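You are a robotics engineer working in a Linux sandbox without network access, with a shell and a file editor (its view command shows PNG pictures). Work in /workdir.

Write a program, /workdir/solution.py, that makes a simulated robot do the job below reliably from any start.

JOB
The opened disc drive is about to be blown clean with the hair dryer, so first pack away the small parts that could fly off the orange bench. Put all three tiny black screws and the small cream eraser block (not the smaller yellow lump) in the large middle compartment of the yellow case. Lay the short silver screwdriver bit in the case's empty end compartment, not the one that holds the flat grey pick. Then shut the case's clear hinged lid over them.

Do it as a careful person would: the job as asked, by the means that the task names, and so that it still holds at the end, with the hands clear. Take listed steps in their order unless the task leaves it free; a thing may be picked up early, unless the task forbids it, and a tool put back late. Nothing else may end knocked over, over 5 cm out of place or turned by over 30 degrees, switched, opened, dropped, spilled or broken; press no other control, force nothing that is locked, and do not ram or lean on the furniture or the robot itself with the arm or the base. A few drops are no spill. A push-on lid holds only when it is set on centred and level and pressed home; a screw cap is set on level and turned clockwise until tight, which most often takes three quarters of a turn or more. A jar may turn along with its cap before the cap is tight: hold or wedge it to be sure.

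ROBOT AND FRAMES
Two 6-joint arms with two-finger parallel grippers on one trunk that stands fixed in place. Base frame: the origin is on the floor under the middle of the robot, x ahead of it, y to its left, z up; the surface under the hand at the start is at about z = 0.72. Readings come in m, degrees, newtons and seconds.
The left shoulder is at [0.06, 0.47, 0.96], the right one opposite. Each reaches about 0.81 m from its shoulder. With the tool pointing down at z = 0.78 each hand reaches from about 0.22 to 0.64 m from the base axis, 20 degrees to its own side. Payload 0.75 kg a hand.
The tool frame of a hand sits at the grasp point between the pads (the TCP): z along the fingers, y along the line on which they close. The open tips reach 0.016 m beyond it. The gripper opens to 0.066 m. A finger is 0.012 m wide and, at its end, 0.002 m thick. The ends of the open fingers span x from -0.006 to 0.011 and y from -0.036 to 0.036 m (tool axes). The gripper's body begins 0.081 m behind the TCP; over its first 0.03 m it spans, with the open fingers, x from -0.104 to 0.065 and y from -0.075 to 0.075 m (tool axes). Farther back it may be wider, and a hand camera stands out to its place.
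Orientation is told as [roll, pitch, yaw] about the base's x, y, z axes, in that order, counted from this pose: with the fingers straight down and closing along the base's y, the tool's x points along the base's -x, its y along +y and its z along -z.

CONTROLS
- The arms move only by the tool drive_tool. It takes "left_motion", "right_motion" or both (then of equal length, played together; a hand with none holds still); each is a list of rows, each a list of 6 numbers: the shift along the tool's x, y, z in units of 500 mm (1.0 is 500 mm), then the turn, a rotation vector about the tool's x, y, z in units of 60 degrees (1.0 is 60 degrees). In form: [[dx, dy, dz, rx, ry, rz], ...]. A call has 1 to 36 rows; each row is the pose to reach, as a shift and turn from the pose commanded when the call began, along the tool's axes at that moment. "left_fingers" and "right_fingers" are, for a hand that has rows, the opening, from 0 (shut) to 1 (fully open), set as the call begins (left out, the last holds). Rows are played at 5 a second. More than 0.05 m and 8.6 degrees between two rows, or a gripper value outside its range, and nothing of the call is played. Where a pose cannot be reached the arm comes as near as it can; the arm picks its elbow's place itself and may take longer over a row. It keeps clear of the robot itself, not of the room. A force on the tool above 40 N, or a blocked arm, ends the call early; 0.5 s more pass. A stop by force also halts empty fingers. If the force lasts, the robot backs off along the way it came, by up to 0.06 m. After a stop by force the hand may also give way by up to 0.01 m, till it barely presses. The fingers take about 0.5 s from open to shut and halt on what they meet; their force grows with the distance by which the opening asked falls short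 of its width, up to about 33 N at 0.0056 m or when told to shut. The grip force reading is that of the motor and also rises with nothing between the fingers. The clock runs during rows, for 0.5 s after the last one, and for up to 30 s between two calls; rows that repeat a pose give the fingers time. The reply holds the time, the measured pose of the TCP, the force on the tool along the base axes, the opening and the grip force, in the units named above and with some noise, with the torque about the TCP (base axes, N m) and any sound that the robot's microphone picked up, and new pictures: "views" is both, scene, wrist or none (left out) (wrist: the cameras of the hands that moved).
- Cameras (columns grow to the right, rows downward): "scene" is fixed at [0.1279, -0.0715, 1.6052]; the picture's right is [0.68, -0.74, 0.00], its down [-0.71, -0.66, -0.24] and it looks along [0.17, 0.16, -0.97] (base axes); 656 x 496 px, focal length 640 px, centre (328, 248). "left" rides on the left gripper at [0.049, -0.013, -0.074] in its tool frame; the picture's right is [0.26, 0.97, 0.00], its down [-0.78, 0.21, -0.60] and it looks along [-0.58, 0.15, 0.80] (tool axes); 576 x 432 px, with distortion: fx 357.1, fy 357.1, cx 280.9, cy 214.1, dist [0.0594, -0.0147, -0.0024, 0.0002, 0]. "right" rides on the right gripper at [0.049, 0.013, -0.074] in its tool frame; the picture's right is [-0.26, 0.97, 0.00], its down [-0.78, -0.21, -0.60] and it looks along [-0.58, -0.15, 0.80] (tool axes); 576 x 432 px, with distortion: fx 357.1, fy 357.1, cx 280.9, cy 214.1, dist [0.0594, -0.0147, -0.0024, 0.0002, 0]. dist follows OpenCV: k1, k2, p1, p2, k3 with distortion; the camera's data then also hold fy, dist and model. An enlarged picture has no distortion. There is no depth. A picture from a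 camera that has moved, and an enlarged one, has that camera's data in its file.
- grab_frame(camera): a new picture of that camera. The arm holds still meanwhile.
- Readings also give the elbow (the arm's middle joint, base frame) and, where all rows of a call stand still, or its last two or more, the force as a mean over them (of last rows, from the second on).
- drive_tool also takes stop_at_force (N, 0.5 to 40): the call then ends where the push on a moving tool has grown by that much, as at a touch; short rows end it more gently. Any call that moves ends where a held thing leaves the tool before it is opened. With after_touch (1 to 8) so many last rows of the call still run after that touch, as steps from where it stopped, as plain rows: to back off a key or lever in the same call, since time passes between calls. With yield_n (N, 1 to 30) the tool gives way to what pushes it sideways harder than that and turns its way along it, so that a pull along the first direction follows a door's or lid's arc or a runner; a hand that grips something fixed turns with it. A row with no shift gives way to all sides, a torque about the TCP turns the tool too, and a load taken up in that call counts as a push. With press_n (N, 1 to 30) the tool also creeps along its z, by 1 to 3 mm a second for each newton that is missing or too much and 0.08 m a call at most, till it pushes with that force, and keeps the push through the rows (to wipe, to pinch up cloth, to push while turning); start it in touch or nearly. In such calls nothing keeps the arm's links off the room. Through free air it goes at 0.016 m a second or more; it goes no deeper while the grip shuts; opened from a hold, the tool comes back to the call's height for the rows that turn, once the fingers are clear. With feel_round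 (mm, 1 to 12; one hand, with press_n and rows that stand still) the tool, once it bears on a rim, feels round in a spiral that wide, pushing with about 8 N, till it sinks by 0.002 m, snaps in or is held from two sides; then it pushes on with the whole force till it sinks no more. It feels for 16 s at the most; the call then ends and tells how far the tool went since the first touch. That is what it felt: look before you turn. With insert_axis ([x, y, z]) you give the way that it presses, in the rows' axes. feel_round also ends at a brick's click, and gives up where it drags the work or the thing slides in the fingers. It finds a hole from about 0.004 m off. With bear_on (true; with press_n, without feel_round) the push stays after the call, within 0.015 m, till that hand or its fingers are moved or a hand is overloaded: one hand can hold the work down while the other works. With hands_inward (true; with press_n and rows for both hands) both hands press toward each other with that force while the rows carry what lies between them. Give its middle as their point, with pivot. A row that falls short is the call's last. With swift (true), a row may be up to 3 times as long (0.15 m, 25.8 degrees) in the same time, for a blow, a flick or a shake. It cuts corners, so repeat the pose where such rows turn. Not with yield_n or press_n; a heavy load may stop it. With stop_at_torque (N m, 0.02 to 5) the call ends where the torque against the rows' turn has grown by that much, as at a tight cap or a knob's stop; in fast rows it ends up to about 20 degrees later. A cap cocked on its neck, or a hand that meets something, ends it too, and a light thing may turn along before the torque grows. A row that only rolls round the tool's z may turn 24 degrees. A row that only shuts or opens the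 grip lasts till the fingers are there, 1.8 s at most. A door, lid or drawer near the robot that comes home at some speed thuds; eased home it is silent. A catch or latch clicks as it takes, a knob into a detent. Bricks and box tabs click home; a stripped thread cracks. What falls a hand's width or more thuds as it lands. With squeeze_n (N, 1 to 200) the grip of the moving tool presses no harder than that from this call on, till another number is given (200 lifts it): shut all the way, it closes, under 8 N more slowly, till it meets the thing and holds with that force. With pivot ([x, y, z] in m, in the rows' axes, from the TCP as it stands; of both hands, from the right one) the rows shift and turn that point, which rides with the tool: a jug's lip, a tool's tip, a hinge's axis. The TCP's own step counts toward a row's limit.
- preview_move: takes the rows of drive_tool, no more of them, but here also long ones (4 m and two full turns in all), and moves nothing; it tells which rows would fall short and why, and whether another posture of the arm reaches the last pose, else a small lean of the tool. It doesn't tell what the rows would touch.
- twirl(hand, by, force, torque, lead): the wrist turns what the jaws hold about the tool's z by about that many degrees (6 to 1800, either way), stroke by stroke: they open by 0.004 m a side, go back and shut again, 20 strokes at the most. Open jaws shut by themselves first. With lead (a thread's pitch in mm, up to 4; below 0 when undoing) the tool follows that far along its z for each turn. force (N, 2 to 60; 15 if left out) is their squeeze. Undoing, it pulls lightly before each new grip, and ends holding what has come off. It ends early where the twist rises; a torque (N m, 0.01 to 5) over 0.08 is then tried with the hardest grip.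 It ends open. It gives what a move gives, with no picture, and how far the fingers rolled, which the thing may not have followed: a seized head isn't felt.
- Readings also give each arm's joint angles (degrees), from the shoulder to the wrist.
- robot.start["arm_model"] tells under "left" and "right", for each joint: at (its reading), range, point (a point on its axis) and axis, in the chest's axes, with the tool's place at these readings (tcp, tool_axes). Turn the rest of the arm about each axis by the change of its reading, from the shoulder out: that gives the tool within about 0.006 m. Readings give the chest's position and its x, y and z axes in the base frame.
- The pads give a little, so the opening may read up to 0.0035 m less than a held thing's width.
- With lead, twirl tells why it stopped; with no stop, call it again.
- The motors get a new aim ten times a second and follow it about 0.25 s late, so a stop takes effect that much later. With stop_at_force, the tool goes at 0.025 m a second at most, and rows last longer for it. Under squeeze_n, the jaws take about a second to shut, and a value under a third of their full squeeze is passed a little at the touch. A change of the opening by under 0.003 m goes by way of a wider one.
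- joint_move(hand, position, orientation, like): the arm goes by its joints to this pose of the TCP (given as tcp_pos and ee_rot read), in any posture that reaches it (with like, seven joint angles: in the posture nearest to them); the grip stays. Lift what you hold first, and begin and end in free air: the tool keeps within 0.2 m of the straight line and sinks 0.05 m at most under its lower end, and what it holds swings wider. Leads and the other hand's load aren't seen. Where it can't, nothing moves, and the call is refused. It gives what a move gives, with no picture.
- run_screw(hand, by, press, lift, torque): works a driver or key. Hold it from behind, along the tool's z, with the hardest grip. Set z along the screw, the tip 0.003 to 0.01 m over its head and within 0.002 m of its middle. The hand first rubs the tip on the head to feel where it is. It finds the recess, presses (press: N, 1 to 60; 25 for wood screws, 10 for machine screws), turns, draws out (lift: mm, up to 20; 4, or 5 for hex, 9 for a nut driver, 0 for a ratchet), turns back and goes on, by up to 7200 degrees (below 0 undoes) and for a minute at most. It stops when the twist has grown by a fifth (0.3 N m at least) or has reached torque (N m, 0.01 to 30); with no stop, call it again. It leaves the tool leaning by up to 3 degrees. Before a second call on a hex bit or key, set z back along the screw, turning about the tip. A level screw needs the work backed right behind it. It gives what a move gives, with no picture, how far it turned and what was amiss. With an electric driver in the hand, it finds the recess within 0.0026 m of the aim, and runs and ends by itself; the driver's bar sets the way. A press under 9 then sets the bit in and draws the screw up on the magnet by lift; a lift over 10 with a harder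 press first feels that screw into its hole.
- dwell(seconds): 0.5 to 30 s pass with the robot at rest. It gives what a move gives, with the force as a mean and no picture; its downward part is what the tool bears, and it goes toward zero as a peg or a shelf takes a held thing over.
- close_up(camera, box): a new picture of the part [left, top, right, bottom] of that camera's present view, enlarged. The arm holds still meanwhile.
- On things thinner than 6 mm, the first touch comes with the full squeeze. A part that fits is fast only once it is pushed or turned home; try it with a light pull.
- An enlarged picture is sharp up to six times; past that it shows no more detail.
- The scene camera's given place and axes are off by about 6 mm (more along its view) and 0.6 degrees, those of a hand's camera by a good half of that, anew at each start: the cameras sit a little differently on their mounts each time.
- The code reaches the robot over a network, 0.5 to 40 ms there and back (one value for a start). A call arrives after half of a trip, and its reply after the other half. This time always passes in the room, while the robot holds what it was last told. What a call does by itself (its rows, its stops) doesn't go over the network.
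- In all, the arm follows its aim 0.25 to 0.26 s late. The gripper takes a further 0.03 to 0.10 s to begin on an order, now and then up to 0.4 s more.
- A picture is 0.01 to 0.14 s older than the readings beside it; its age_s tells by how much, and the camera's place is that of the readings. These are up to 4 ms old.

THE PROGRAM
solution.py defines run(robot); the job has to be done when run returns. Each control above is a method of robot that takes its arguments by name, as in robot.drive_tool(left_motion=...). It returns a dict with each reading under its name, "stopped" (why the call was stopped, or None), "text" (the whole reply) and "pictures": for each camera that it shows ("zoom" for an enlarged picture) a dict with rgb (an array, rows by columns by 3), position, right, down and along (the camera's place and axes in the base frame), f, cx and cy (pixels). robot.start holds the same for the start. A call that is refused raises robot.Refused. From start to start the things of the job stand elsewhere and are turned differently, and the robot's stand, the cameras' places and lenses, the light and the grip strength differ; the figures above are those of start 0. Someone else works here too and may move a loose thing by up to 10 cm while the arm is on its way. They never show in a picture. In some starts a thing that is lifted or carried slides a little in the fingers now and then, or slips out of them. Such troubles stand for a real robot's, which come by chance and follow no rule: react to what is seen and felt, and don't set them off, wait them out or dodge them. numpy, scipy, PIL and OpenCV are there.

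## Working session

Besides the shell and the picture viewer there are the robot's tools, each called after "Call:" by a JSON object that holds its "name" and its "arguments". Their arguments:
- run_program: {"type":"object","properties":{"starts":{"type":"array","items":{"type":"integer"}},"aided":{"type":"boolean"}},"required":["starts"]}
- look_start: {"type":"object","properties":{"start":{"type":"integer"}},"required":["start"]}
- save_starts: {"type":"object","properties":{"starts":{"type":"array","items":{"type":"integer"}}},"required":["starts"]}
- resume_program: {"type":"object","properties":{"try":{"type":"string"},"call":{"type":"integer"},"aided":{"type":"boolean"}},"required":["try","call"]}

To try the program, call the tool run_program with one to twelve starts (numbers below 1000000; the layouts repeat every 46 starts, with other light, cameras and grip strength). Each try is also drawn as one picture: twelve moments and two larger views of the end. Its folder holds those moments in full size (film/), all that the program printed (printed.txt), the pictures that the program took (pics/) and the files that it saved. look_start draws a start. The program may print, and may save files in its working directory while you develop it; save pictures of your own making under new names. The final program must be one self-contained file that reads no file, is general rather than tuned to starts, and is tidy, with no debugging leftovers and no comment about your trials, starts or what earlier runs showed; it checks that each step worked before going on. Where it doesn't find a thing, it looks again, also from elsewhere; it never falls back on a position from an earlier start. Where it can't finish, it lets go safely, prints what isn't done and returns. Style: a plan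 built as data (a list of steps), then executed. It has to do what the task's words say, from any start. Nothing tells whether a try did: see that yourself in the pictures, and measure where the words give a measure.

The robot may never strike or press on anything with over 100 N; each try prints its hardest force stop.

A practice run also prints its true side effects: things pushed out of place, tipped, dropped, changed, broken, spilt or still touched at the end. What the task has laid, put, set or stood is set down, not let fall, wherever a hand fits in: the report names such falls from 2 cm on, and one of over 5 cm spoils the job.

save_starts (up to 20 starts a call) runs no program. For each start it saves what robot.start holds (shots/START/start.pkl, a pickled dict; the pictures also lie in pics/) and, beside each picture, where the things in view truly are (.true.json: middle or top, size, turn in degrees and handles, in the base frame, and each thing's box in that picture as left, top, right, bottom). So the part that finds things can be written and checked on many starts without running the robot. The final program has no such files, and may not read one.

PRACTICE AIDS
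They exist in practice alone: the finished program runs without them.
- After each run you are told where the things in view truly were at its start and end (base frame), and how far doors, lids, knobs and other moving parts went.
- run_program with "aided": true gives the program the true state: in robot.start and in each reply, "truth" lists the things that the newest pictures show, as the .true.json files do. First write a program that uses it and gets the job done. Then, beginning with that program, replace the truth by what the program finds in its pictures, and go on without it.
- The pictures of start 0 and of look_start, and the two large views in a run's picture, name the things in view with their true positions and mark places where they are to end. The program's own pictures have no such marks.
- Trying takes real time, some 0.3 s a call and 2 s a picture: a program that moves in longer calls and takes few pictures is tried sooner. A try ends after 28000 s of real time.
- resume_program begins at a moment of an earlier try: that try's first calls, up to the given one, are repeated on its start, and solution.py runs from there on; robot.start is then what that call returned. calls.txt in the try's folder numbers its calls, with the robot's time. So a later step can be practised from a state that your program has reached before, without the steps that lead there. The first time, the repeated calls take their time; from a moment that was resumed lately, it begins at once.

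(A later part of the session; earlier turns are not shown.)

Call:
{"name": "run_program", "arguments": {"starts": [91,92,93,94,96,97,115,118,134,98,99,100]}}

```text
start 91: the program ran to its end; ended at 344 s after 226 calls; force stops 0; side effects: none; picture: runs/030_start91/film.png
truly, at the start (base frame, m): screw case middle well top [0.475, -0.072, 0.723], turned -90.0 degrees; eraser middle [0.528, 0.006, 0.723], turned 7.0 degrees; driver bit middle [0.328, 0.097, 0.723], turned 50.0 degrees; screw case near well top [0.433, -0.072, 0.723], turned -90.0 degrees; clear case lid middle [0.48, -0.126, 0.774], turned to 110.0 degrees (shut 0.0, open 180.0); hair dryer cord middle [0.593, -0.253, 0.726]; screw case middle [0.48, -0.07, 0.729], turned -90.0 degrees; flat screwdriver middle [0.765, -0.221, 0.729], turned 12.0 degrees; prying pick middle [0.524, -0.055, 0.724], turned -90.0 degrees; mains tester middle [0.723, -0.211, 0.727], turned 5.0 degrees; rosin lump middle [0.692, -0.443, 0.744], turned -90.0 degrees; solder coil middle [0.721, -0.467, 0.746], turned -90.0 degrees; silver laptop lid middle [0.727, -0.46, 0.738], turned to -0.0 degrees (shut 0.0, open 130.0); tweezer arm middle [0.736, -0.464, 0.745], turned to -0.0 degrees (shut 0.0, open 3.0); tweezers middle [0.743, -0.463, 0.741], turned 12.0 degrees; silver laptop middle [0.727, -0.459, 0.727], turned -89.0 degrees
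truly, at the end (base frame, m): screw case middle well top [0.475, -0.071, 0.723], turned -90.0 degrees; eraser middle [0.467, -0.088, 0.726], turned -3.0 degrees; driver bit middle [0.429, -0.075, 0.726], turned 90.0 degrees; screw case near well top [0.433, -0.07, 0.723], turned -90.0 degrees; clear case lid middle [0.48, -0.07, 0.739], turned to -0.0 degrees (shut 0.0, open 180.0); floor fan vanes middle [0.284, -0.664, 0.99], turned to 0.0 degrees (shut 0.0, open 180.0); network plug middle [0.603, 0.356, 0.724], turned -137.0 degrees; test lead middle [0.607, 0.325, 0.73]; hair dryer cord middle [0.593, -0.253, 0.726]
truly, parts that move: clear case lid turns from 0 (shut) to 180 (open) degrees: 110 at the start, -0 to 110.1 on the way, -0 at the end; silver laptop lid turns from 0 (shut) to 130 (open) degrees: -0 at the start, -0 to -0 on the way, -0 at the end; tweezer arm turns from 0 (shut) to 3 (open) degrees: -0 at the start, -0 to -0 on the way, -0 at the end; near memory clip turns from 0 (shut) to 4 (open) degrees: 0 at the start, 0 to 0 on the way, 0 at the end; black laptop lid turns from 0 (shut) to 125 (open) degrees: -0 at the start, -0 to -0 on the way, -0 at the end; far memory clip turns from 0 (shut) to 4 (open) degrees: 0 at the start, 0 to 0 on the way, 0 at the end; laser sled slides from 0 (shut) to 16 (open) mm: 0 at the start, 0 to 0 on the way, 0 at the end; drive spindle turns from 0 (shut) to 360 (open) degrees: -0 at the start, -0 to -0 on the way, -0 at the end
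The screws, the eraser and the bit are packed and the lid is shut.

start 92: the program ran to its end; ended at 359 s after 233 calls; force stops 0; side effects: none; picture: runs/030_start92/film.png
truly, at the start (base frame, m): screw case middle well top [0.375, -0.072, 0.723], turned -90.0 degrees; eraser middle [0.305, 0.094, 0.723], turned 152.0 degrees; driver bit middle [0.236, 0.058, 0.723], turned 25.0 degrees; screw case near well top [0.333, -0.072, 0.723], turned -90.0 degrees; clear case lid middle [0.38, -0.126, 0.774], turned to 110.0 degrees (shut 0.0, open 180.0); screw case middle [0.38, -0.07, 0.729], turned -90.0 degrees; prying pick middle [0.424, -0.055, 0.724], turned -90.0 degrees; hair dryer cord middle [0.493, -0.253, 0.726]; mains tester middle [0.622, -0.211, 0.727], turned 5.0 degrees; flat screwdriver middle [0.665, -0.221, 0.729], turned 11.0 degrees; near memory clip middle [0.617, -0.038, 0.748], turned to 0.0 degrees (shut 0.0, open 4.0); memory module middle [0.651, -0.03, 0.746], turned -85.0 degrees; opened laptop middle [0.646, -0.019, 0.74], turned -85.0 degrees; black laptop lid middle [0.645, -0.019, 0.723], turned to -0.0 degrees (shut 0.0, open 125.0); far memory clip middle [0.686, -0.032, 0.748], turned to 0.0 degrees (shut 0.0, open 4.0); red meter plug middle [0.551, 0.316, 0.758], turned -102.0 degrees
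truly, at the end (base frame, m): screw case middle well top [0.373, -0.071, 0.723], turned -90.0 degrees; eraser middle [0.368, -0.089, 0.726], turned 0.0 degrees; driver bit middle [0.326, -0.068, 0.726], turned 91.0 degrees; screw case near well top [0.332, -0.071, 0.723], turned -90.0 degrees; clear case lid middle [0.378, -0.071, 0.739], turned to -0.0 degrees (shut 0.0, open 180.0); network plug middle [0.503, 0.356, 0.724], turned -137.0 degrees; test lead middle [0.507, 0.325, 0.73]; red meter plug middle [0.551, 0.316, 0.758], turned -102.0 degrees; hair dryer cord middle [0.493, -0.253, 0.726]; phone plug middle [0.52, 0.517, 0.726], turned 98.0 degrees; white network cable middle [0.548, 0.482, 0.736]; white usb lead middle [0.551, 0.479, 0.734]; range dial middle [0.587, 0.352, 0.756], turned to -0.0 degrees (shut 0.0, open 330.0); rosin lump middle [0.592, -0.443, 0.744], turned -90.0 degrees; charger cable middle [0.551, 0.529, 0.726]; test lead middle [0.607, 0.364, 0.748]
truly, parts that move: clear case lid turns from 0 (shut) to 180 (open) degrees: 110 at the start, -0 to 110.1 on the way, -0 at the end; near memory clip turns from 0 (shut) to 4 (open) degrees: 0 at the start, 0 to 0 on the way, 0 at the end; black laptop lid turns from 0 (shut) to 125 (open) degrees: -0 at the start, -0 to -0 on the way, -0 at the end; far memory clip turns from 0 (shut) to 4 (open) degrees: 0 at the start, 0 to 0 on the way, 0 at the end; range dial turns from 0 (shut) to 330 (open) degrees: -0 at the start, -0 to -0 on the way, -0 at the end; zero knob turns from -90 (shut) to 90 (open) degrees: -0 at the start, -0 to -0 on the way, -0 at the end; laser sled slides from 0 (shut) to 16 (open) mm: 0 at the start, 0 to 0 on the way, 0 at the end; drive spindle turns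 from 0 (shut) to 360 (open) degrees: -0 at the start, -0 to -0 on the way, -0 at the end
The screws, the eraser and the bit are packed and the lid is shut.

start 93: the program ran to its end; ended at 451 s after 323 calls; force stops 0; side effects: none; picture: runs/030_start93/film.png
truly, at the start (base frame, m): screw case middle well top [0.475, -0.072, 0.723], turned -90.0 degrees; laptop screw middle [0.474, -0.009, 0.723], turned 174.0 degrees; eraser middle [0.549, 0.126, 0.723], turned -89.0 degrees; driver bit middle [0.369, -0.043, 0.723], turned -61.0 degrees; screw case near well top [0.433, -0.072, 0.723], turned -90.0 degrees; clear case lid middle [0.48, -0.126, 0.774], turned to 110.0 degrees (shut 0.0, open 180.0); hair dryer cord middle [0.593, -0.253, 0.726]; rosin lump middle [0.692, -0.443, 0.744], turned -90.0 degrees; flat screwdriver middle [0.765, -0.221, 0.729], turned 11.0 degrees; mains tester middle [0.722, -0.211, 0.727], turned 5.0 degrees; screw case middle [0.48, -0.07, 0.729], turned -90.0 degrees; solder coil middle [0.721, -0.467, 0.746], turned -90.0 degrees; silver laptop lid middle [0.727, -0.461, 0.738], turned to -0.0 degrees (shut 0.0, open 130.0); tweezer arm middle [0.736, -0.464, 0.745], turned to -0.0 degrees (shut 0.0, open 3.0); prying pick middle [0.524, -0.055, 0.724], turned -90.0 degrees; tweezers middle [0.743, -0.463, 0.741], turned 12.0 degrees
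truly, at the end (base frame, m): screw case middle well top [0.475, -0.068, 0.723], turned -90.0 degrees; laptop screw middle [0.492, -0.092, 0.725], turned 99.0 degrees; eraser middle [0.47, -0.087, 0.726], turned -178.0 degrees; driver bit middle [0.435, -0.069, 0.726], turned -91.0 degrees; screw case near well top [0.434, -0.068, 0.723], turned -90.0 degrees; clear case lid middle [0.48, -0.068, 0.739], turned to -0.0 degrees (shut 0.0, open 180.0); floor fan vanes middle [0.283, -0.664, 0.99], turned to 0.0 degrees (shut 0.0, open 180.0); network plug middle [0.603, 0.356, 0.724], turned -137.0 degrees; test lead middle [0.607, 0.325, 0.73]; hair dryer cord middle [0.593, -0.253, 0.726]; red meter plug middle [0.651, 0.316, 0.758], turned -102.0 degrees; phone plug middle [0.62, 0.517, 0.726], turned 98.0 degrees
truly, parts that move: clear case lid turns from 0 (shut) to 180 (open) degrees: 110 at the start, -0 to 110.5 on the way, -0 at the end; silver laptop lid turns from 0 (shut) to 130 (open) degrees: -0 at the start, -0 to -0 on the way, -0 at the end; tweezer arm turns from 0 (shut) to 3 (open) degrees: -0 at the start, -0 to -0 on the way, -0 at the end; floor fan vanes turns from 0 (shut) to 180 (open) degrees: 0 at the start, 0 to 0 on the way, 0 at the end; black laptop lid turns from 0 (shut) to 125 (open) degrees: -0 at the start, -0 to -0 on the way, -0 at the end; laser sled slides from 0 (shut) to 16 (open) mm: 0 at the start, 0 to 0 on the way, 0 at the end; drive spindle turns from 0 (shut) to 360 (open) degrees: -0 at the start, -0 to -0 on the way, -0 at the end; disc tray slides from 0 (shut) to 95 (open) mm: 0 at the start, 0 to 0 on the way, 0 at the end
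Could not put the first screw in the middle compartment at this attempt: the fingers do not feel the screw.
Could not put the second screw in the middle compartment at this attempt: the fingers do not feel the screw.
The screws, the eraser and the bit are packed and the lid is shut.

start 94: the program ran to its end; ended at 346 s after 220 calls; force stops 0; side effects: none; picture: runs/030_start94/film.png
truly, at the start (base frame, m): screw case middle well top [0.457, 0.002, 0.723], turned -45.0 degrees; laptop screw middle [0.577, -0.089, 0.723], turned -178.0 degrees; eraser middle [0.351, 0.151, 0.723], turned 111.0 degrees; driver bit middle [0.374, 0.019, 0.723], turned 41.0 degrees; screw case near well top [0.428, -0.027, 0.723], turned -45.0 degrees; clear case lid middle [0.499, -0.033, 0.774], turned to 110.0 degrees (shut 0.0, open 180.0); prying pick middle [0.48, 0.048, 0.724], turned -45.0 degrees; near memory clip middle [0.604, 0.198, 0.748], turned to 0.0 degrees (shut 0.0, open 4.0); laser sled middle [0.565, 0.333, 0.76], slid to 0.0 (shut 0.0, open 0.016); screw case middle [0.46, 0.007, 0.729], turned -45.0 degrees; memory module middle [0.623, 0.227, 0.746], turned -40.0 degrees; opened laptop middle [0.612, 0.231, 0.74], turned -40.0 degrees; black laptop lid middle [0.611, 0.23, 0.723], turned to -0.0 degrees (shut 0.0, open 125.0); drive spindle middle [0.602, 0.324, 0.76], turned to -0.0 degrees (shut 0.0, open 360.0); disc drive middle [0.603, 0.323, 0.758], turned -56.0 degrees; disc tray middle [0.593, 0.339, 0.756], slid to 0.0 (shut 0.0, open 0.095)
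truly, at the end (base frame, m): screw case middle well top [0.455, -0.001, 0.723], turned -46.0 degrees; eraser middle [0.464, -0.016, 0.726], turned 44.0 degrees; driver bit middle [0.424, -0.035, 0.726], turned 134.0 degrees; screw case near well top [0.426, -0.03, 0.723], turned -46.0 degrees; clear case lid middle [0.458, 0.003, 0.739], turned to -0.0 degrees (shut 0.0, open 180.0); range dial middle [0.307, 0.452, 0.756], turned to -0.0 degrees (shut 0.0, open 330.0); zero knob middle [0.351, 0.433, 0.755], turned to -0.0 degrees (shut -90.0, open 90.0); test lead middle [0.313, 0.475, 0.748]; test lead middle [0.27, 0.377, 0.73]; network plug middle [0.245, 0.395, 0.724], turned -92.0 degrees; multimeter middle [0.34, 0.471, 0.737], turned -57.0 degrees; white usb lead middle [0.192, 0.516, 0.734]; white network cable middle [0.187, 0.516, 0.736]; phone plug middle [0.282, 0.529, 0.723], turned -40.0 degrees; test probe middle [0.313, 0.557, 0.733], turned 39.0 degrees; phone plug middle [0.292, 0.548, 0.726], turned -153.0 degrees
truly, parts that move: clear case lid turns from 0 (shut) to 180 (open) degrees: 110 at the start, -0 to 110.1 on the way, -0 at the end; near memory clip turns from 0 (shut) to 4 (open) degrees: 0 at the start, 0 to 0 on the way, 0 at the end; laser sled slides from 0 (shut) to 16 (open) mm: 0 at the start, 0 to 0 on the way, 0 at the end; black laptop lid turns from 0 (shut) to 125 (open) degrees: -0 at the start, -0 to -0 on the way, -0 at the end; drive spindle turns from 0 (shut) to 360 (open) degrees: -0 at the start, -0 to -0 on the way, -0 at the end; disc tray slides from 0 (shut) to 95 (open) mm: 0 at the start, 0 to 0 on the way, 0 at the end; range dial turns from 0 (shut) to 330 (open) degrees: -0 at the start, -0 to -0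 on the way, -0 at the end; zero knob turns from -90 (shut) to 90 (open) degrees: -0 at the start, -0 to -0 on the way, -0 at the end
The screws, the eraser and the bit are packed and the lid is shut.

start 96: the program ran to its end; ended at 140 s after 81 calls; force stops 0; side effects: none; picture: runs/030_start96/film.png
truly, at the start (base frame, m): laptop screw middle [0.413, 0.194, 0.723], turned 124.0 degrees; screw case middle well top [0.475, -0.072, 0.723], turned -90.0 degrees; laptop screw middle [0.441, -0.003, 0.723], turned -63.0 degrees; laptop screw middle [0.377, -0.168, 0.723], turned -155.0 degrees; eraser middle [0.486, 0.129, 0.723], turned -120.0 degrees; driver bit middle [0.383, 0.098, 0.723], turned -8.0 degrees; screw case near well top [0.433, -0.072, 0.723], turned -90.0 degrees; clear case lid middle [0.48, -0.126, 0.774], turned to 110.0 degrees (shut 0.0, open 180.0); screw case middle [0.48, -0.07, 0.729], turned -90.0 degrees; prying pick middle [0.524, -0.055, 0.724], turned -90.0 degrees; hair dryer cord middle [0.593, -0.253, 0.726]; test lead middle [0.607, 0.325, 0.73]; red meter plug middle [0.651, 0.316, 0.758], turned -102.0 degrees; mains tester middle [0.722, -0.211, 0.727], turned 5.0 degrees; flat screwdriver middle [0.765, -0.221, 0.729], turned 11.0 degrees; near memory clip middle [0.717, -0.038, 0.748], turned to 0.0 degrees (shut 0.0, open 4.0)
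truly, at the end (base frame, m): laptop screw middle [0.413, 0.194, 0.723], turned 124.0 degrees; screw case middle well top [0.475, -0.072, 0.723], turned -90.0 degrees; laptop screw middle [0.441, -0.003, 0.723], turned -63.0 degrees; laptop screw middle [0.377, -0.168, 0.723], turned -155.0 degrees; eraser middle [0.486, 0.129, 0.723], turned -120.0 degrees; driver bit middle [0.383, 0.098, 0.723], turned -8.0 degrees; screw case near well top [0.433, -0.072, 0.723], turned -90.0 degrees; clear case lid middle [0.48, -0.126, 0.774], turned to 110.0 degrees (shut 0.0, open 180.0); floor fan vanes middle [0.283, -0.664, 0.99], turned to 0.0 degrees (shut 0.0, open 180.0); test lead middle [0.607, 0.325, 0.73]; hair dryer cord middle [0.593, -0.253, 0.726]
truly, parts that move: clear case lid turns from 0 (shut) to 180 (open) degrees: 110 at the start, 110 to 110 on the way, 110 at the end; near memory clip turns from 0 (shut) to 4 (open) degrees: 0 at the start, 0 to 0 on the way, 0 at the end; black laptop lid turns from 0 (shut) to 125 (open) degrees: -0 at the start, -0 to -0 on the way, -0 at the end; far memory clip turns from 0 (shut) to 4 (open) degrees: 0 at the start, 0 to 0 on the way, 0 at the end; laser sled slides from 0 (shut) to 16 (open) mm: 0 at the start, 0 to 0 on the way, 0 at the end; floor fan vanes turns from 0 (shut) to 180 (open) degrees: 0 at the start, 0 to 0 on the way, 0 at the end
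Could not put the first screw in the middle compartment at this attempt: no arm can take the screw where it lies.
Could not put the first screw in the middle compartment at this attempt: no arm can take the screw where it lies.
Could not put the first screw in the middle compartment at this attempt: no arm can take the screw where it lies.
Could not put the first screw in the middle compartment at this attempt: no arm can take the screw where it lies.
Could not put the first screw in the middle compartment at this attempt: no arm can take the screw where it lies.
Could not put the first screw in the middle compartment at this attempt: no arm can take the screw where it lies.
Not done: put the first screw in the middle compartment; put the second screw in the middle compartment; put the third screw in the middle compartment; put the eraser in the middle compartment; lay the bit in the empty end compartment; check that the screws are still in the case; check that the eraser is still in the case; check that the bit is still in the case; shut the lid; take the hands clear.

start 97: the program ran to its end; ended at 402 s after 223 calls; force stops 0; side effects: none; picture: runs/030_start97/film.png
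truly, at the start (base frame, m): laptop screw middle [0.453, 0.063, 0.723], turned 111.0 degrees; screw case middle well top [0.493, -0.033, 0.723], turned -45.0 degrees; laptop screw middle [0.399, 0.065, 0.723], turned 38.0 degrees; laptop screw middle [0.555, -0.095, 0.723], turned -12.0 degrees; eraser middle [0.447, 0.091, 0.723], turned -135.0 degrees; driver bit middle [0.339, -0.121, 0.723], turned -91.0 degrees; screw case near well top [0.463, -0.062, 0.723], turned -45.0 degrees; clear case lid middle [0.535, -0.068, 0.774], turned to 110.0 degrees (shut 0.0, open 180.0); screw case middle [0.495, -0.028, 0.729], turned -45.0 degrees; prying pick middle [0.515, 0.013, 0.724], turned -45.0 degrees; red meter plug middle [0.343, 0.366, 0.758], turned -57.0 degrees; test lead middle [0.305, 0.341, 0.73]; near memory clip middle [0.64, 0.162, 0.748], turned to 0.0 degrees (shut 0.0, open 4.0); laser sled middle [0.6, 0.298, 0.76], slid to 0.0 (shut 0.0, open 0.016); zero knob middle [0.386, 0.398, 0.755], turned to -0.0 degrees (shut -90.0, open 90.0); memory module middle [0.659, 0.192, 0.746], turned -40.0 degrees
truly, at the end (base frame, m): laptop screw middle [0.497, -0.017, 0.725], turned 33.0 degrees; screw case middle well top [0.489, -0.037, 0.723], turned -46.0 degrees; laptop screw middle [0.511, -0.03, 0.725], turned 16.0 degrees; eraser middle [0.497, -0.052, 0.726], turned -134.0 degrees; driver bit middle [0.461, -0.065, 0.726], turned -46.0 degrees; screw case near well top [0.46, -0.066, 0.723], turned -46.0 degrees; clear case lid middle [0.493, -0.033, 0.739], turned to -0.0 degrees (shut 0.0, open 180.0); red meter plug middle [0.343, 0.366, 0.758], turned -57.0 degrees; range dial middle [0.343, 0.417, 0.756], turned to -0.0 degrees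 (shut 0.0, open 330.0); test lead middle [0.349, 0.439, 0.748]; zero knob middle [0.386, 0.398, 0.755], turned to -0.0 degrees (shut -90.0, open 90.0); network plug middle [0.28, 0.36, 0.724], turned -92.0 degrees; test lead middle [0.305, 0.341, 0.73]; white network cable middle [0.223, 0.481, 0.736]; white usb lead middle [0.227, 0.481, 0.734]; multimeter middle [0.375, 0.436, 0.737], turned -57.0 degrees
truly, parts that move: clear case lid turns from 0 (shut) to 180 (open) degrees: 110 at the start, -0 to 110.1 on the way, -0 at the end; near memory clip turns from 0 (shut) to 4 (open) degrees: 0 at the start, 0 to 0 on the way, 0 at the end; laser sled slides from 0 (shut) to 16 (open) mm: 0 at the start, 0 to 0 on the way, 0 at the end; zero knob turns from -90 (shut) to 90 (open) degrees: -0 at the start, -0 to -0 on the way, -0 at the end; range dial turns from 0 (shut) to 330 (open) degrees: -0 at the start, -0 to -0 on the way, -0 at the end; black laptop lid turns from 0 (shut) to 125 (open) degrees: -0 at the start, -0 to -0 on the way, -0 at the end; far memory clip turns from 0 (shut) to 4 (open) degrees: 0 at the start, 0 to 0 on the way, 0 at the end
The screws, the eraser and the bit are packed and the lid is shut.

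start 115: the program ran to its end; ended at 350 s after 222 calls; force stops 0; side effects: none; picture: runs/030_start115/film.png
truly, at the start (base frame, m): screw case middle well top [0.375, -0.072, 0.723], turned -90.0 degrees; laptop screw middle [0.437, -0.219, 0.723], turned -26.0 degrees; eraser middle [0.419, 0.054, 0.723], turned -76.0 degrees; driver bit middle [0.297, 0.079, 0.723], turned 27.0 degrees; screw case near well top [0.333, -0.072, 0.723], turned -90.0 degrees; clear case lid middle [0.38, -0.126, 0.774], turned to 110.0 degrees (shut 0.0, open 180.0); screw case middle [0.38, -0.07, 0.729], turned -90.0 degrees; prying pick middle [0.424, -0.055, 0.724], turned -90.0 degrees; hair dryer cord middle [0.493, -0.253, 0.726]; mains tester middle [0.622, -0.211, 0.727], turned 5.0 degrees; flat screwdriver middle [0.665, -0.221, 0.729], turned 11.0 degrees; near memory clip middle [0.617, -0.038, 0.748], turned to 0.0 degrees (shut 0.0, open 4.0); test lead middle [0.507, 0.325, 0.73]; red meter plug middle [0.551, 0.316, 0.758], turned -102.0 degrees; memory module middle [0.651, -0.03, 0.746], turned -85.0 degrees; opened laptop middle [0.646, -0.019, 0.74], turned -85.0 degrees
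truly, at the end (base frame, m): screw case middle well top [0.374, -0.071, 0.723], turned -90.0 degrees; eraser middle [0.366, -0.088, 0.726], turned 179.0 degrees; driver bit middle [0.33, -0.07, 0.726], turned 86.0 degrees; screw case near well top [0.332, -0.071, 0.723], turned -90.0 degrees; clear case lid middle [0.379, -0.07, 0.739], turned to -0.0 degrees (shut 0.0, open 180.0); network plug middle [0.503, 0.356, 0.724], turned -137.0 degrees; test lead middle [0.507, 0.325, 0.73]; hair dryer cord middle [0.493, -0.253, 0.726]; red meter plug middle [0.551, 0.316, 0.758], turned -102.0 degrees; black meter plug middle [0.568, 0.396, 0.758], turned -102.0 degrees; white network cable middle [0.548, 0.482, 0.736]; white usb lead middle [0.551, 0.479, 0.734]; range dial middle [0.587, 0.352, 0.756], turned to -0.0 degrees (shut 0.0, open 330.0); rosin lump middle [0.592, -0.443, 0.744], turned -90.0 degrees; charger cable middle [0.551, 0.529, 0.726]; test lead middle [0.607, 0.364, 0.748]
truly, parts that move: clear case lid turns from 0 (shut) to 180 (open) degrees: 110 at the start, -0 to 110.1 on the way, -0 at the end; near memory clip turns from 0 (shut) to 4 (open) degrees: 0 at the start, 0 to 0 on the way, 0 at the end; range dial turns from 0 (shut) to 330 (open) degrees: -0 at the start, -0 to -0 on the way, -0 at the end; silver laptop lid turns from 0 (shut) to 130 (open) degrees: -0 at the start, -0 to -0 on the way, -0 at the end; black laptop lid turns from 0 (shut) to 125 (open) degrees: -0 at the start, -0 to -0 on the way, -0 at the end; far memory clip turns from 0 (shut) to 4 (open) degrees: 0 at the start, 0 to 0 on the way, 0 at the end; laser sled slides from 0 (shut) to 16 (open) mm: 0 at the start, 0 to 0 on the way, 0 at the end; drive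 spindle turns from 0 (shut) to 360 (open) degrees: -0 at the start, -0 to -0 on the way, -0 at the end
The screws, the eraser and the bit are packed and the lid is shut.

start 118: the program ran to its end; ended at 430 s after 288 calls; force stops 0; side effects: none; picture: runs/030_start118/film.png
truly, at the start (base frame, m): laptop screw middle [0.407, 0.119, 0.723], turned 133.0 degrees; screw case middle well top [0.475, -0.072, 0.723], turned -90.0 degrees; laptop screw middle [0.55, -0.136, 0.723], turned -100.0 degrees; eraser middle [0.499, 0.005, 0.723], turned -111.0 degrees; driver bit middle [0.322, -0.04, 0.723], turned -34.0 degrees; screw case near well top [0.433, -0.072, 0.723], turned -90.0 degrees; clear case lid middle [0.48, -0.126, 0.774], turned to 110.0 degrees (shut 0.0, open 180.0); screw case middle [0.48, -0.07, 0.729], turned -90.0 degrees; hair dryer cord middle [0.593, -0.253, 0.726]; prying pick middle [0.524, -0.055, 0.724], turned -90.0 degrees; mains tester middle [0.722, -0.211, 0.727], turned 5.0 degrees; flat screwdriver middle [0.765, -0.221, 0.729], turned 11.0 degrees; test lead middle [0.607, 0.325, 0.73]; red meter plug middle [0.651, 0.316, 0.758], turned -102.0 degrees; network plug middle [0.603, 0.356, 0.724], turned -137.0 degrees; near memory clip middle [0.717, -0.038, 0.748], turned to 0.0 degrees (shut 0.0, open 4.0)
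truly, at the end (base frame, m): laptop screw middle [0.488, -0.063, 0.726], turned 141.0 degrees; screw case middle well top [0.472, -0.079, 0.723], turned -99.0 degrees; eraser middle [0.461, -0.094, 0.726], turned 171.0 degrees; driver bit middle [0.432, -0.072, 0.726], turned 80.0 degrees; screw case near well top [0.431, -0.073, 0.723], turned -99.0 degrees; clear case lid middle [0.477, -0.079, 0.739], turned to -0.0 degrees (shut 0.0, open 180.0); floor fan vanes middle [0.283, -0.664, 0.99], turned to 0.0 degrees (shut 0.0, open 180.0); network plug middle [0.603, 0.356, 0.724], turned -137.0 degrees; test lead middle [0.607, 0.325, 0.73]; hair dryer cord middle [0.593, -0.253, 0.726]; red meter plug middle [0.651, 0.316, 0.758], turned -102.0 degrees
truly, parts that move: clear case lid turns from 0 (shut) to 180 (open) degrees: 110 at the start, -0 to 119.8 on the way, -0 at the end; near memory clip turns from 0 (shut) to 4 (open) degrees: 0 at the start, 0 to 0 on the way, 0 at the end; black laptop lid turns from 0 (shut) to 125 (open) degrees: -0 at the start, -0 to -0 on the way, -0 at the end; laser sled slides from 0 (shut) to 16 (open) mm: 0 at the start, 0 to 0 on the way, 0 at the end; far memory clip turns from 0 (shut) to 4 (open) degrees: 0 at the start, 0 to 0 on the way, 0 at the end; zero knob turns from -90 (shut) to 90 (open) degrees: -0 at the start, -0 to -0 on the way, -0 at the end; range dial turns from 0 (shut) to 330 (open) degrees: -0 at the start, -0 to -0 on the way, -0 at the end; floor fan vanes turns from 0 (shut) to 180 (open) degrees: 0 at the start, 0 to 0 on the way, 0 at the end
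Could not put the third screw in the middle compartment at this attempt: the screw is not where it was seen.
Could not put the third screw in the middle compartment at this attempt: the case is not where it was seen.
Could not put the third screw in the middle compartment at this attempt: the screw is not where it was seen.
Could not put the third screw in the middle compartment at this attempt: the screw is not where it was seen.
The screws, the eraser and the bit are packed and the lid is shut.

start 134: the program ran to its end; ended at 338 s after 235 calls; force stops 0; side effects: none; picture: runs/030_start134/film.png
truly, at the start (base frame, m): screw case middle well top [0.457, 0.073, 0.723], turned -45.0 degrees; laptop screw middle [0.368, 0.038, 0.723], turned 79.0 degrees; laptop screw middle [0.443, -0.059, 0.723], turned 155.0 degrees; eraser middle [0.341, 0.241, 0.723], turned 172.0 degrees; driver bit middle [0.385, 0.224, 0.723], turned -144.0 degrees; screw case near well top [0.428, 0.044, 0.723], turned -45.0 degrees; clear case lid middle [0.499, 0.038, 0.774], turned to 110.0 degrees (shut 0.0, open 180.0); prying pick middle [0.48, 0.119, 0.724], turned -45.0 degrees; screw case middle [0.46, 0.078, 0.729], turned -45.0 degrees; laser sled middle [0.565, 0.404, 0.76], slid to 0.0 (shut 0.0, open 0.016); test lead middle [0.27, 0.447, 0.73]; near memory clip middle [0.604, 0.268, 0.748], turned to 0.0 degrees (shut 0.0, open 4.0); drive spindle middle [0.602, 0.395, 0.76], turned to -0.0 degrees (shut 0.0, open 360.0); memory module middle [0.623, 0.298, 0.746], turned -40.0 degrees; disc tray middle [0.592, 0.41, 0.756], slid to 0.0 (shut 0.0, open 0.095); disc drive middle [0.603, 0.394, 0.758], turned -56.0 degrees
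truly, at the end (base frame, m): screw case middle well top [0.458, 0.074, 0.723], turned -45.0 degrees; eraser middle [0.464, 0.059, 0.726], turned -135.0 degrees; driver bit middle [0.43, 0.045, 0.726], turned 135.0 degrees; screw case near well top [0.429, 0.044, 0.723], turned -45.0 degrees; clear case lid middle [0.461, 0.078, 0.739], turned to -0.0 degrees (shut 0.0, open 180.0); red meter plug middle [0.307, 0.472, 0.758], turned -57.0 degrees; test lead middle [0.27, 0.447, 0.73]; zero knob middle [0.351, 0.504, 0.755], turned to -0.0 degrees (shut -90.0, open 90.0); range dial middle [0.307, 0.523, 0.756], turned to -0.0 degrees (shut 0.0, open 330.0); network plug middle [0.245, 0.466, 0.724], turned -92.0 degrees; test lead middle [0.313, 0.545, 0.748]; multimeter middle [0.339, 0.542, 0.737], turned -57.0 degrees; white usb lead middle [0.192, 0.587, 0.734]; white network cable middle [0.187, 0.587, 0.736]; phone plug middle [0.282, 0.6, 0.723], turned -40.0 degrees; test probe middle [0.313, 0.628, 0.733], turned 39.0 degrees
truly, parts that move: clear case lid turns from 0 (shut) to 180 (open) degrees: 110 at the start, -0 to 110.1 on the way, -0 at the end; laser sled slides from 0 (shut) to 16 (open) mm: 0 at the start, 0 to 0 on the way, 0 at the end; near memory clip turns from 0 (shut) to 4 (open) degrees: 0 at the start, 0 to 0 on the way, 0 at the end; drive spindle turns from 0 (shut) to 360 (open) degrees: -0 at the start, -0 to -0 on the way, -0 at the end; disc tray slides from 0 (shut) to 95 (open) mm: 0 at the start, 0 to 0 on the way, 0 at the end; range dial turns from 0 (shut) to 330 (open) degrees: -0 at the start, -0 to -0 on the way, -0 at the end; zero knob turns from -90 (shut) to 90 (open) degrees: -0 at the start, -0 to -0 on the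 way, -0 at the end; black laptop lid turns from 0 (shut) to 125 (open) degrees: -0 at the start, -0 to -0 on the way, -0 at the end
Could not put the eraser in the middle compartment at this attempt: the eraser is not where it was seen.
The screws, the eraser and the bit are packed and the lid is shut.

start 98: the program ran to its end; ended at 396 s after 254 calls; force stops 0; side effects: none; picture: runs/030_start98/film.png
truly, at the start (base frame, m): screw case middle well top [0.475, -0.072, 0.723], turned -90.0 degrees; laptop screw middle [0.402, 0.103, 0.723], turned -42.0 degrees; laptop screw middle [0.423, -0.329, 0.723], turned -136.0 degrees; eraser middle [0.51, 0.074, 0.723], turned -66.0 degrees; driver bit middle [0.32, 0.119, 0.723], turned 34.0 degrees; screw case near well top [0.433, -0.072, 0.723], turned -90.0 degrees; clear case lid middle [0.48, -0.126, 0.774], turned to 110.0 degrees (shut 0.0, open 180.0); screw case middle [0.48, -0.07, 0.729], turned -90.0 degrees; prying pick middle [0.524, -0.055, 0.724], turned -90.0 degrees; hair dryer cord middle [0.593, -0.253, 0.726]; mains tester middle [0.722, -0.211, 0.727], turned 5.0 degrees; flat screwdriver middle [0.765, -0.221, 0.729], turned 11.0 degrees; near memory clip middle [0.717, -0.038, 0.748], turned to 0.0 degrees (shut 0.0, open 4.0); test lead middle [0.607, 0.325, 0.73]; red meter plug middle [0.651, 0.316, 0.758], turned -102.0 degrees
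truly, at the end (base frame, m): screw case middle well top [0.478, -0.071, 0.723], turned -92.0 degrees; laptop screw middle [0.49, -0.088, 0.725], turned 64.0 degrees; eraser middle [0.474, -0.093, 0.728], turned 171.0 degrees; driver bit middle [0.437, -0.076, 0.726], turned 88.0 degrees; screw case near well top [0.436, -0.07, 0.723], turned -92.0 degrees; clear case lid middle [0.483, -0.071, 0.739], turned to -0.0 degrees (shut 0.0, open 180.0); floor fan vanes middle [0.283, -0.664, 0.99], turned to 0.0 degrees (shut 0.0, open 180.0); network plug middle [0.603, 0.356, 0.724], turned -137.0 degrees; hair dryer cord middle [0.593, -0.253, 0.726]; test lead middle [0.607, 0.326, 0.729]; phone plug middle [0.62, 0.517, 0.726], turned 98.0 degrees; red meter plug middle [0.651, 0.316, 0.758], turned -102.0 degrees
truly, parts that move: clear case lid turns from 0 (shut) to 180 (open) degrees: 110 at the start, -0 to 110.3 on the way, -0 at the end; near memory clip turns from 0 (shut) to 4 (open) degrees: 0 at the start, 0 to 0 on the way, 0 at the end; black laptop lid turns from 0 (shut) to 125 (open) degrees: -0 at the start, -0 to -0 on the way, -0 at the end; far memory clip turns from 0 (shut) to 4 (open) degrees: 0 at the start, 0 to 0 on the way, 0 at the end; laser sled slides from 0 (shut) to 16 (open) mm: 0 at the start, 0 to 0 on the way, 0 at the end; silver laptop lid turns from 0 (shut) to 130 (open) degrees: -0 at the start, -0 to -0 on the way, -0 at the end; range dial turns from 0 (shut) to 330 (open) degrees: -0 at the start, -0 to -0 on the way, -0 at the end; zero knob turns from -90 (shut) to 90 (open) degrees: -0 at the start, -0 to -0 on the way, -0 at the end
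Could not put the second screw in the middle compartment at this attempt: the screw is not where it was seen.
The screws, the eraser and the bit are packed and the lid is shut.

start 99: the program ran to its end; ended at 350 s after 228 calls; force stops 0; side effects: none; picture: runs/030_start99/film.png
truly, at the start (base frame, m): screw case middle well top [0.375, -0.072, 0.723], turned -90.0 degrees; eraser middle [0.33, 0.111, 0.723], turned 138.0 degrees; driver bit middle [0.28, 0.155, 0.723], turned 159.0 degrees; screw case near well top [0.333, -0.072, 0.723], turned -90.0 degrees; clear case lid middle [0.38, -0.126, 0.774], turned to 110.0 degrees (shut 0.0, open 180.0); hair dryer cord middle [0.493, -0.253, 0.726]; mains tester middle [0.622, -0.211, 0.727], turned 5.0 degrees; flat screwdriver middle [0.665, -0.221, 0.729], turned 11.0 degrees; screw case middle [0.38, -0.07, 0.729], turned -90.0 degrees; prying pick middle [0.424, -0.055, 0.724], turned -90.0 degrees; test lead middle [0.507, 0.325, 0.73]; near memory clip middle [0.617, -0.038, 0.748], turned to 0.0 degrees (shut 0.0, open 4.0); zero knob middle [0.604, 0.308, 0.755], turned to -0.0 degrees (shut -90.0, open 90.0); network plug middle [0.503, 0.356, 0.724], turned -137.0 degrees; laser sled middle [0.685, 0.085, 0.76], slid to 0.0 (shut 0.0, open 0.016); silver laptop lid middle [0.627, -0.461, 0.738], turned to -0.0 degrees (shut 0.0, open 130.0)
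truly, at the end (base frame, m): screw case middle well top [0.372, -0.07, 0.723], turned -90.0 degrees; eraser middle [0.365, -0.091, 0.726], turned -1.0 degrees; driver bit middle [0.335, -0.069, 0.726], turned 90.0 degrees; screw case near well top [0.33, -0.07, 0.723], turned -90.0 degrees; clear case lid middle [0.377, -0.07, 0.739], turned to -0.0 degrees (shut 0.0, open 180.0); network plug middle [0.503, 0.356, 0.724], turned -137.0 degrees; test lead middle [0.507, 0.325, 0.73]; hair dryer cord middle [0.493, -0.253, 0.726]; red meter plug middle [0.551, 0.316, 0.758], turned -102.0 degrees; black meter plug middle [0.568, 0.396, 0.758], turned -102.0 degrees; phone plug middle [0.52, 0.517, 0.726], turned 98.0 degrees; white network cable middle [0.548, 0.482, 0.736]; white usb lead middle [0.551, 0.479, 0.734]; range dial middle [0.587, 0.352, 0.756], turned to -0.0 degrees (shut 0.0, open 330.0); rosin lump middle [0.592, -0.443, 0.744], turned -90.0 degrees; charger cable middle [0.551, 0.529, 0.726]
truly, parts that move: clear case lid turns from 0 (shut) to 180 (open) degrees: 110 at the start, -0 to 110.1 on the way, -0 at the end; near memory clip turns from 0 (shut) to 4 (open) degrees: 0 at the start, 0 to 0 on the way, 0 at the end; zero knob turns from -90 (shut) to 90 (open) degrees: -0 at the start, -0 to -0 on the way, -0 at the end; laser sled slides from 0 (shut) to 16 (open) mm: 0 at the start, 0 to 0 on the way, 0 at the end; silver laptop lid turns from 0 (shut) to 130 (open) degrees: -0 at the start, -0 to -0 on the way, -0 at the end; tweezer arm turns from 0 (shut) to 3 (open) degrees: -0 at the start, -0 to -0 on the way, -0 at the end; range dial turns from 0 (shut) to 330 (open) degrees: -0 at the start, -0 to -0 on the way, -0 at the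 end; black laptop lid turns from 0 (shut) to 125 (open) degrees: -0 at the start, -0 to -0 on the way, -0 at the end
The screws, the eraser and the bit are packed and the lid is shut.

start 100: the program ran to its end; ended at 359 s after 222 calls; force stops 0; side effects: none; picture: runs/030_start100/film.png
truly, at the start (base frame, m): screw case middle well top [0.475, -0.072, 0.723], turned -90.0 degrees; laptop screw middle [0.391, 0.188, 0.723], turned 23.0 degrees; laptop screw middle [0.473, -0.151, 0.723], turned 68.0 degrees; eraser middle [0.509, 0.108, 0.723], turned -162.0 degrees; driver bit middle [0.371, -0.003, 0.723], turned -22.0 degrees; screw case near well top [0.433, -0.072, 0.723], turned -90.0 degrees; clear case lid middle [0.48, -0.126, 0.774], turned to 110.0 degrees (shut 0.0, open 180.0); screw case middle [0.48, -0.07, 0.729], turned -90.0 degrees; prying pick middle [0.524, -0.055, 0.724], turned -90.0 degrees; hair dryer cord middle [0.593, -0.253, 0.726]; mains tester middle [0.723, -0.211, 0.727], turned 5.0 degrees; flat screwdriver middle [0.765, -0.221, 0.729], turned 12.0 degrees; near memory clip middle [0.717, -0.038, 0.748], turned to 0.0 degrees (shut 0.0, open 4.0); memory module middle [0.751, -0.03, 0.746], turned -85.0 degrees; opened laptop middle [0.746, -0.019, 0.74], turned -85.0 degrees; test lead middle [0.607, 0.325, 0.73]
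truly, at the end (base frame, m): screw case middle well top [0.476, -0.071, 0.723], turned -90.0 degrees; laptop screw middle [0.495, -0.061, 0.725], turned -148.0 degrees; eraser middle [0.469, -0.09, 0.726], turned -177.0 degrees; driver bit middle [0.436, -0.073, 0.726], turned 90.0 degrees; screw case near well top [0.435, -0.071, 0.723], turned -90.0 degrees; clear case lid middle [0.481, -0.07, 0.739], turned to -0.0 degrees (shut 0.0, open 180.0); floor fan vanes middle [0.284, -0.664, 0.99], turned to 0.0 degrees (shut 0.0, open 180.0); network plug middle [0.603, 0.356, 0.724], turned -137.0 degrees; test lead middle [0.607, 0.325, 0.73]; hair dryer cord middle [0.593, -0.253, 0.726]; red meter plug middle [0.651, 0.316, 0.758], turned -102.0 degrees; black meter plug middle [0.668, 0.396, 0.758], turned -102.0 degrees; white network cable middle [0.647, 0.482, 0.736]; white usb lead middle [0.651, 0.479, 0.734]
truly, parts that move: clear case lid turns from 0 (shut) to 180 (open) degrees: 110 at the start, -0 to 110.1 on the way, -0 at the end; near memory clip turns from 0 (shut) to 4 (open) degrees: 0 at the start, 0 to 0 on the way, 0 at the end; black laptop lid turns from 0 (shut) to 125 (open) degrees: -0 at the start, -0 to -0 on the way, -0 at the end; far memory clip turns from 0 (shut) to 4 (open) degrees: 0 at the start, 0 to 0 on the way, 0 at the end; laser sled slides from 0 (shut) to 16 (open) mm: 0 at the start, 0 to 0 on the way, 0 at the end; zero knob turns from -90 (shut) to 90 (open) degrees: -0 at the start, -0 to -0 on the way, -0 at the end; range dial turns from 0 (shut) to 330 (open) degrees: -0 at the start, -0 to -0 on the way, -0 at the end; floor fan vanes turns from 0 (shut) to 180 (open) degrees: 0 at the start, 0 to 0 on the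 way, 0 at the end
The screws, the eraser and the bit are packed and the lid is shut.
```

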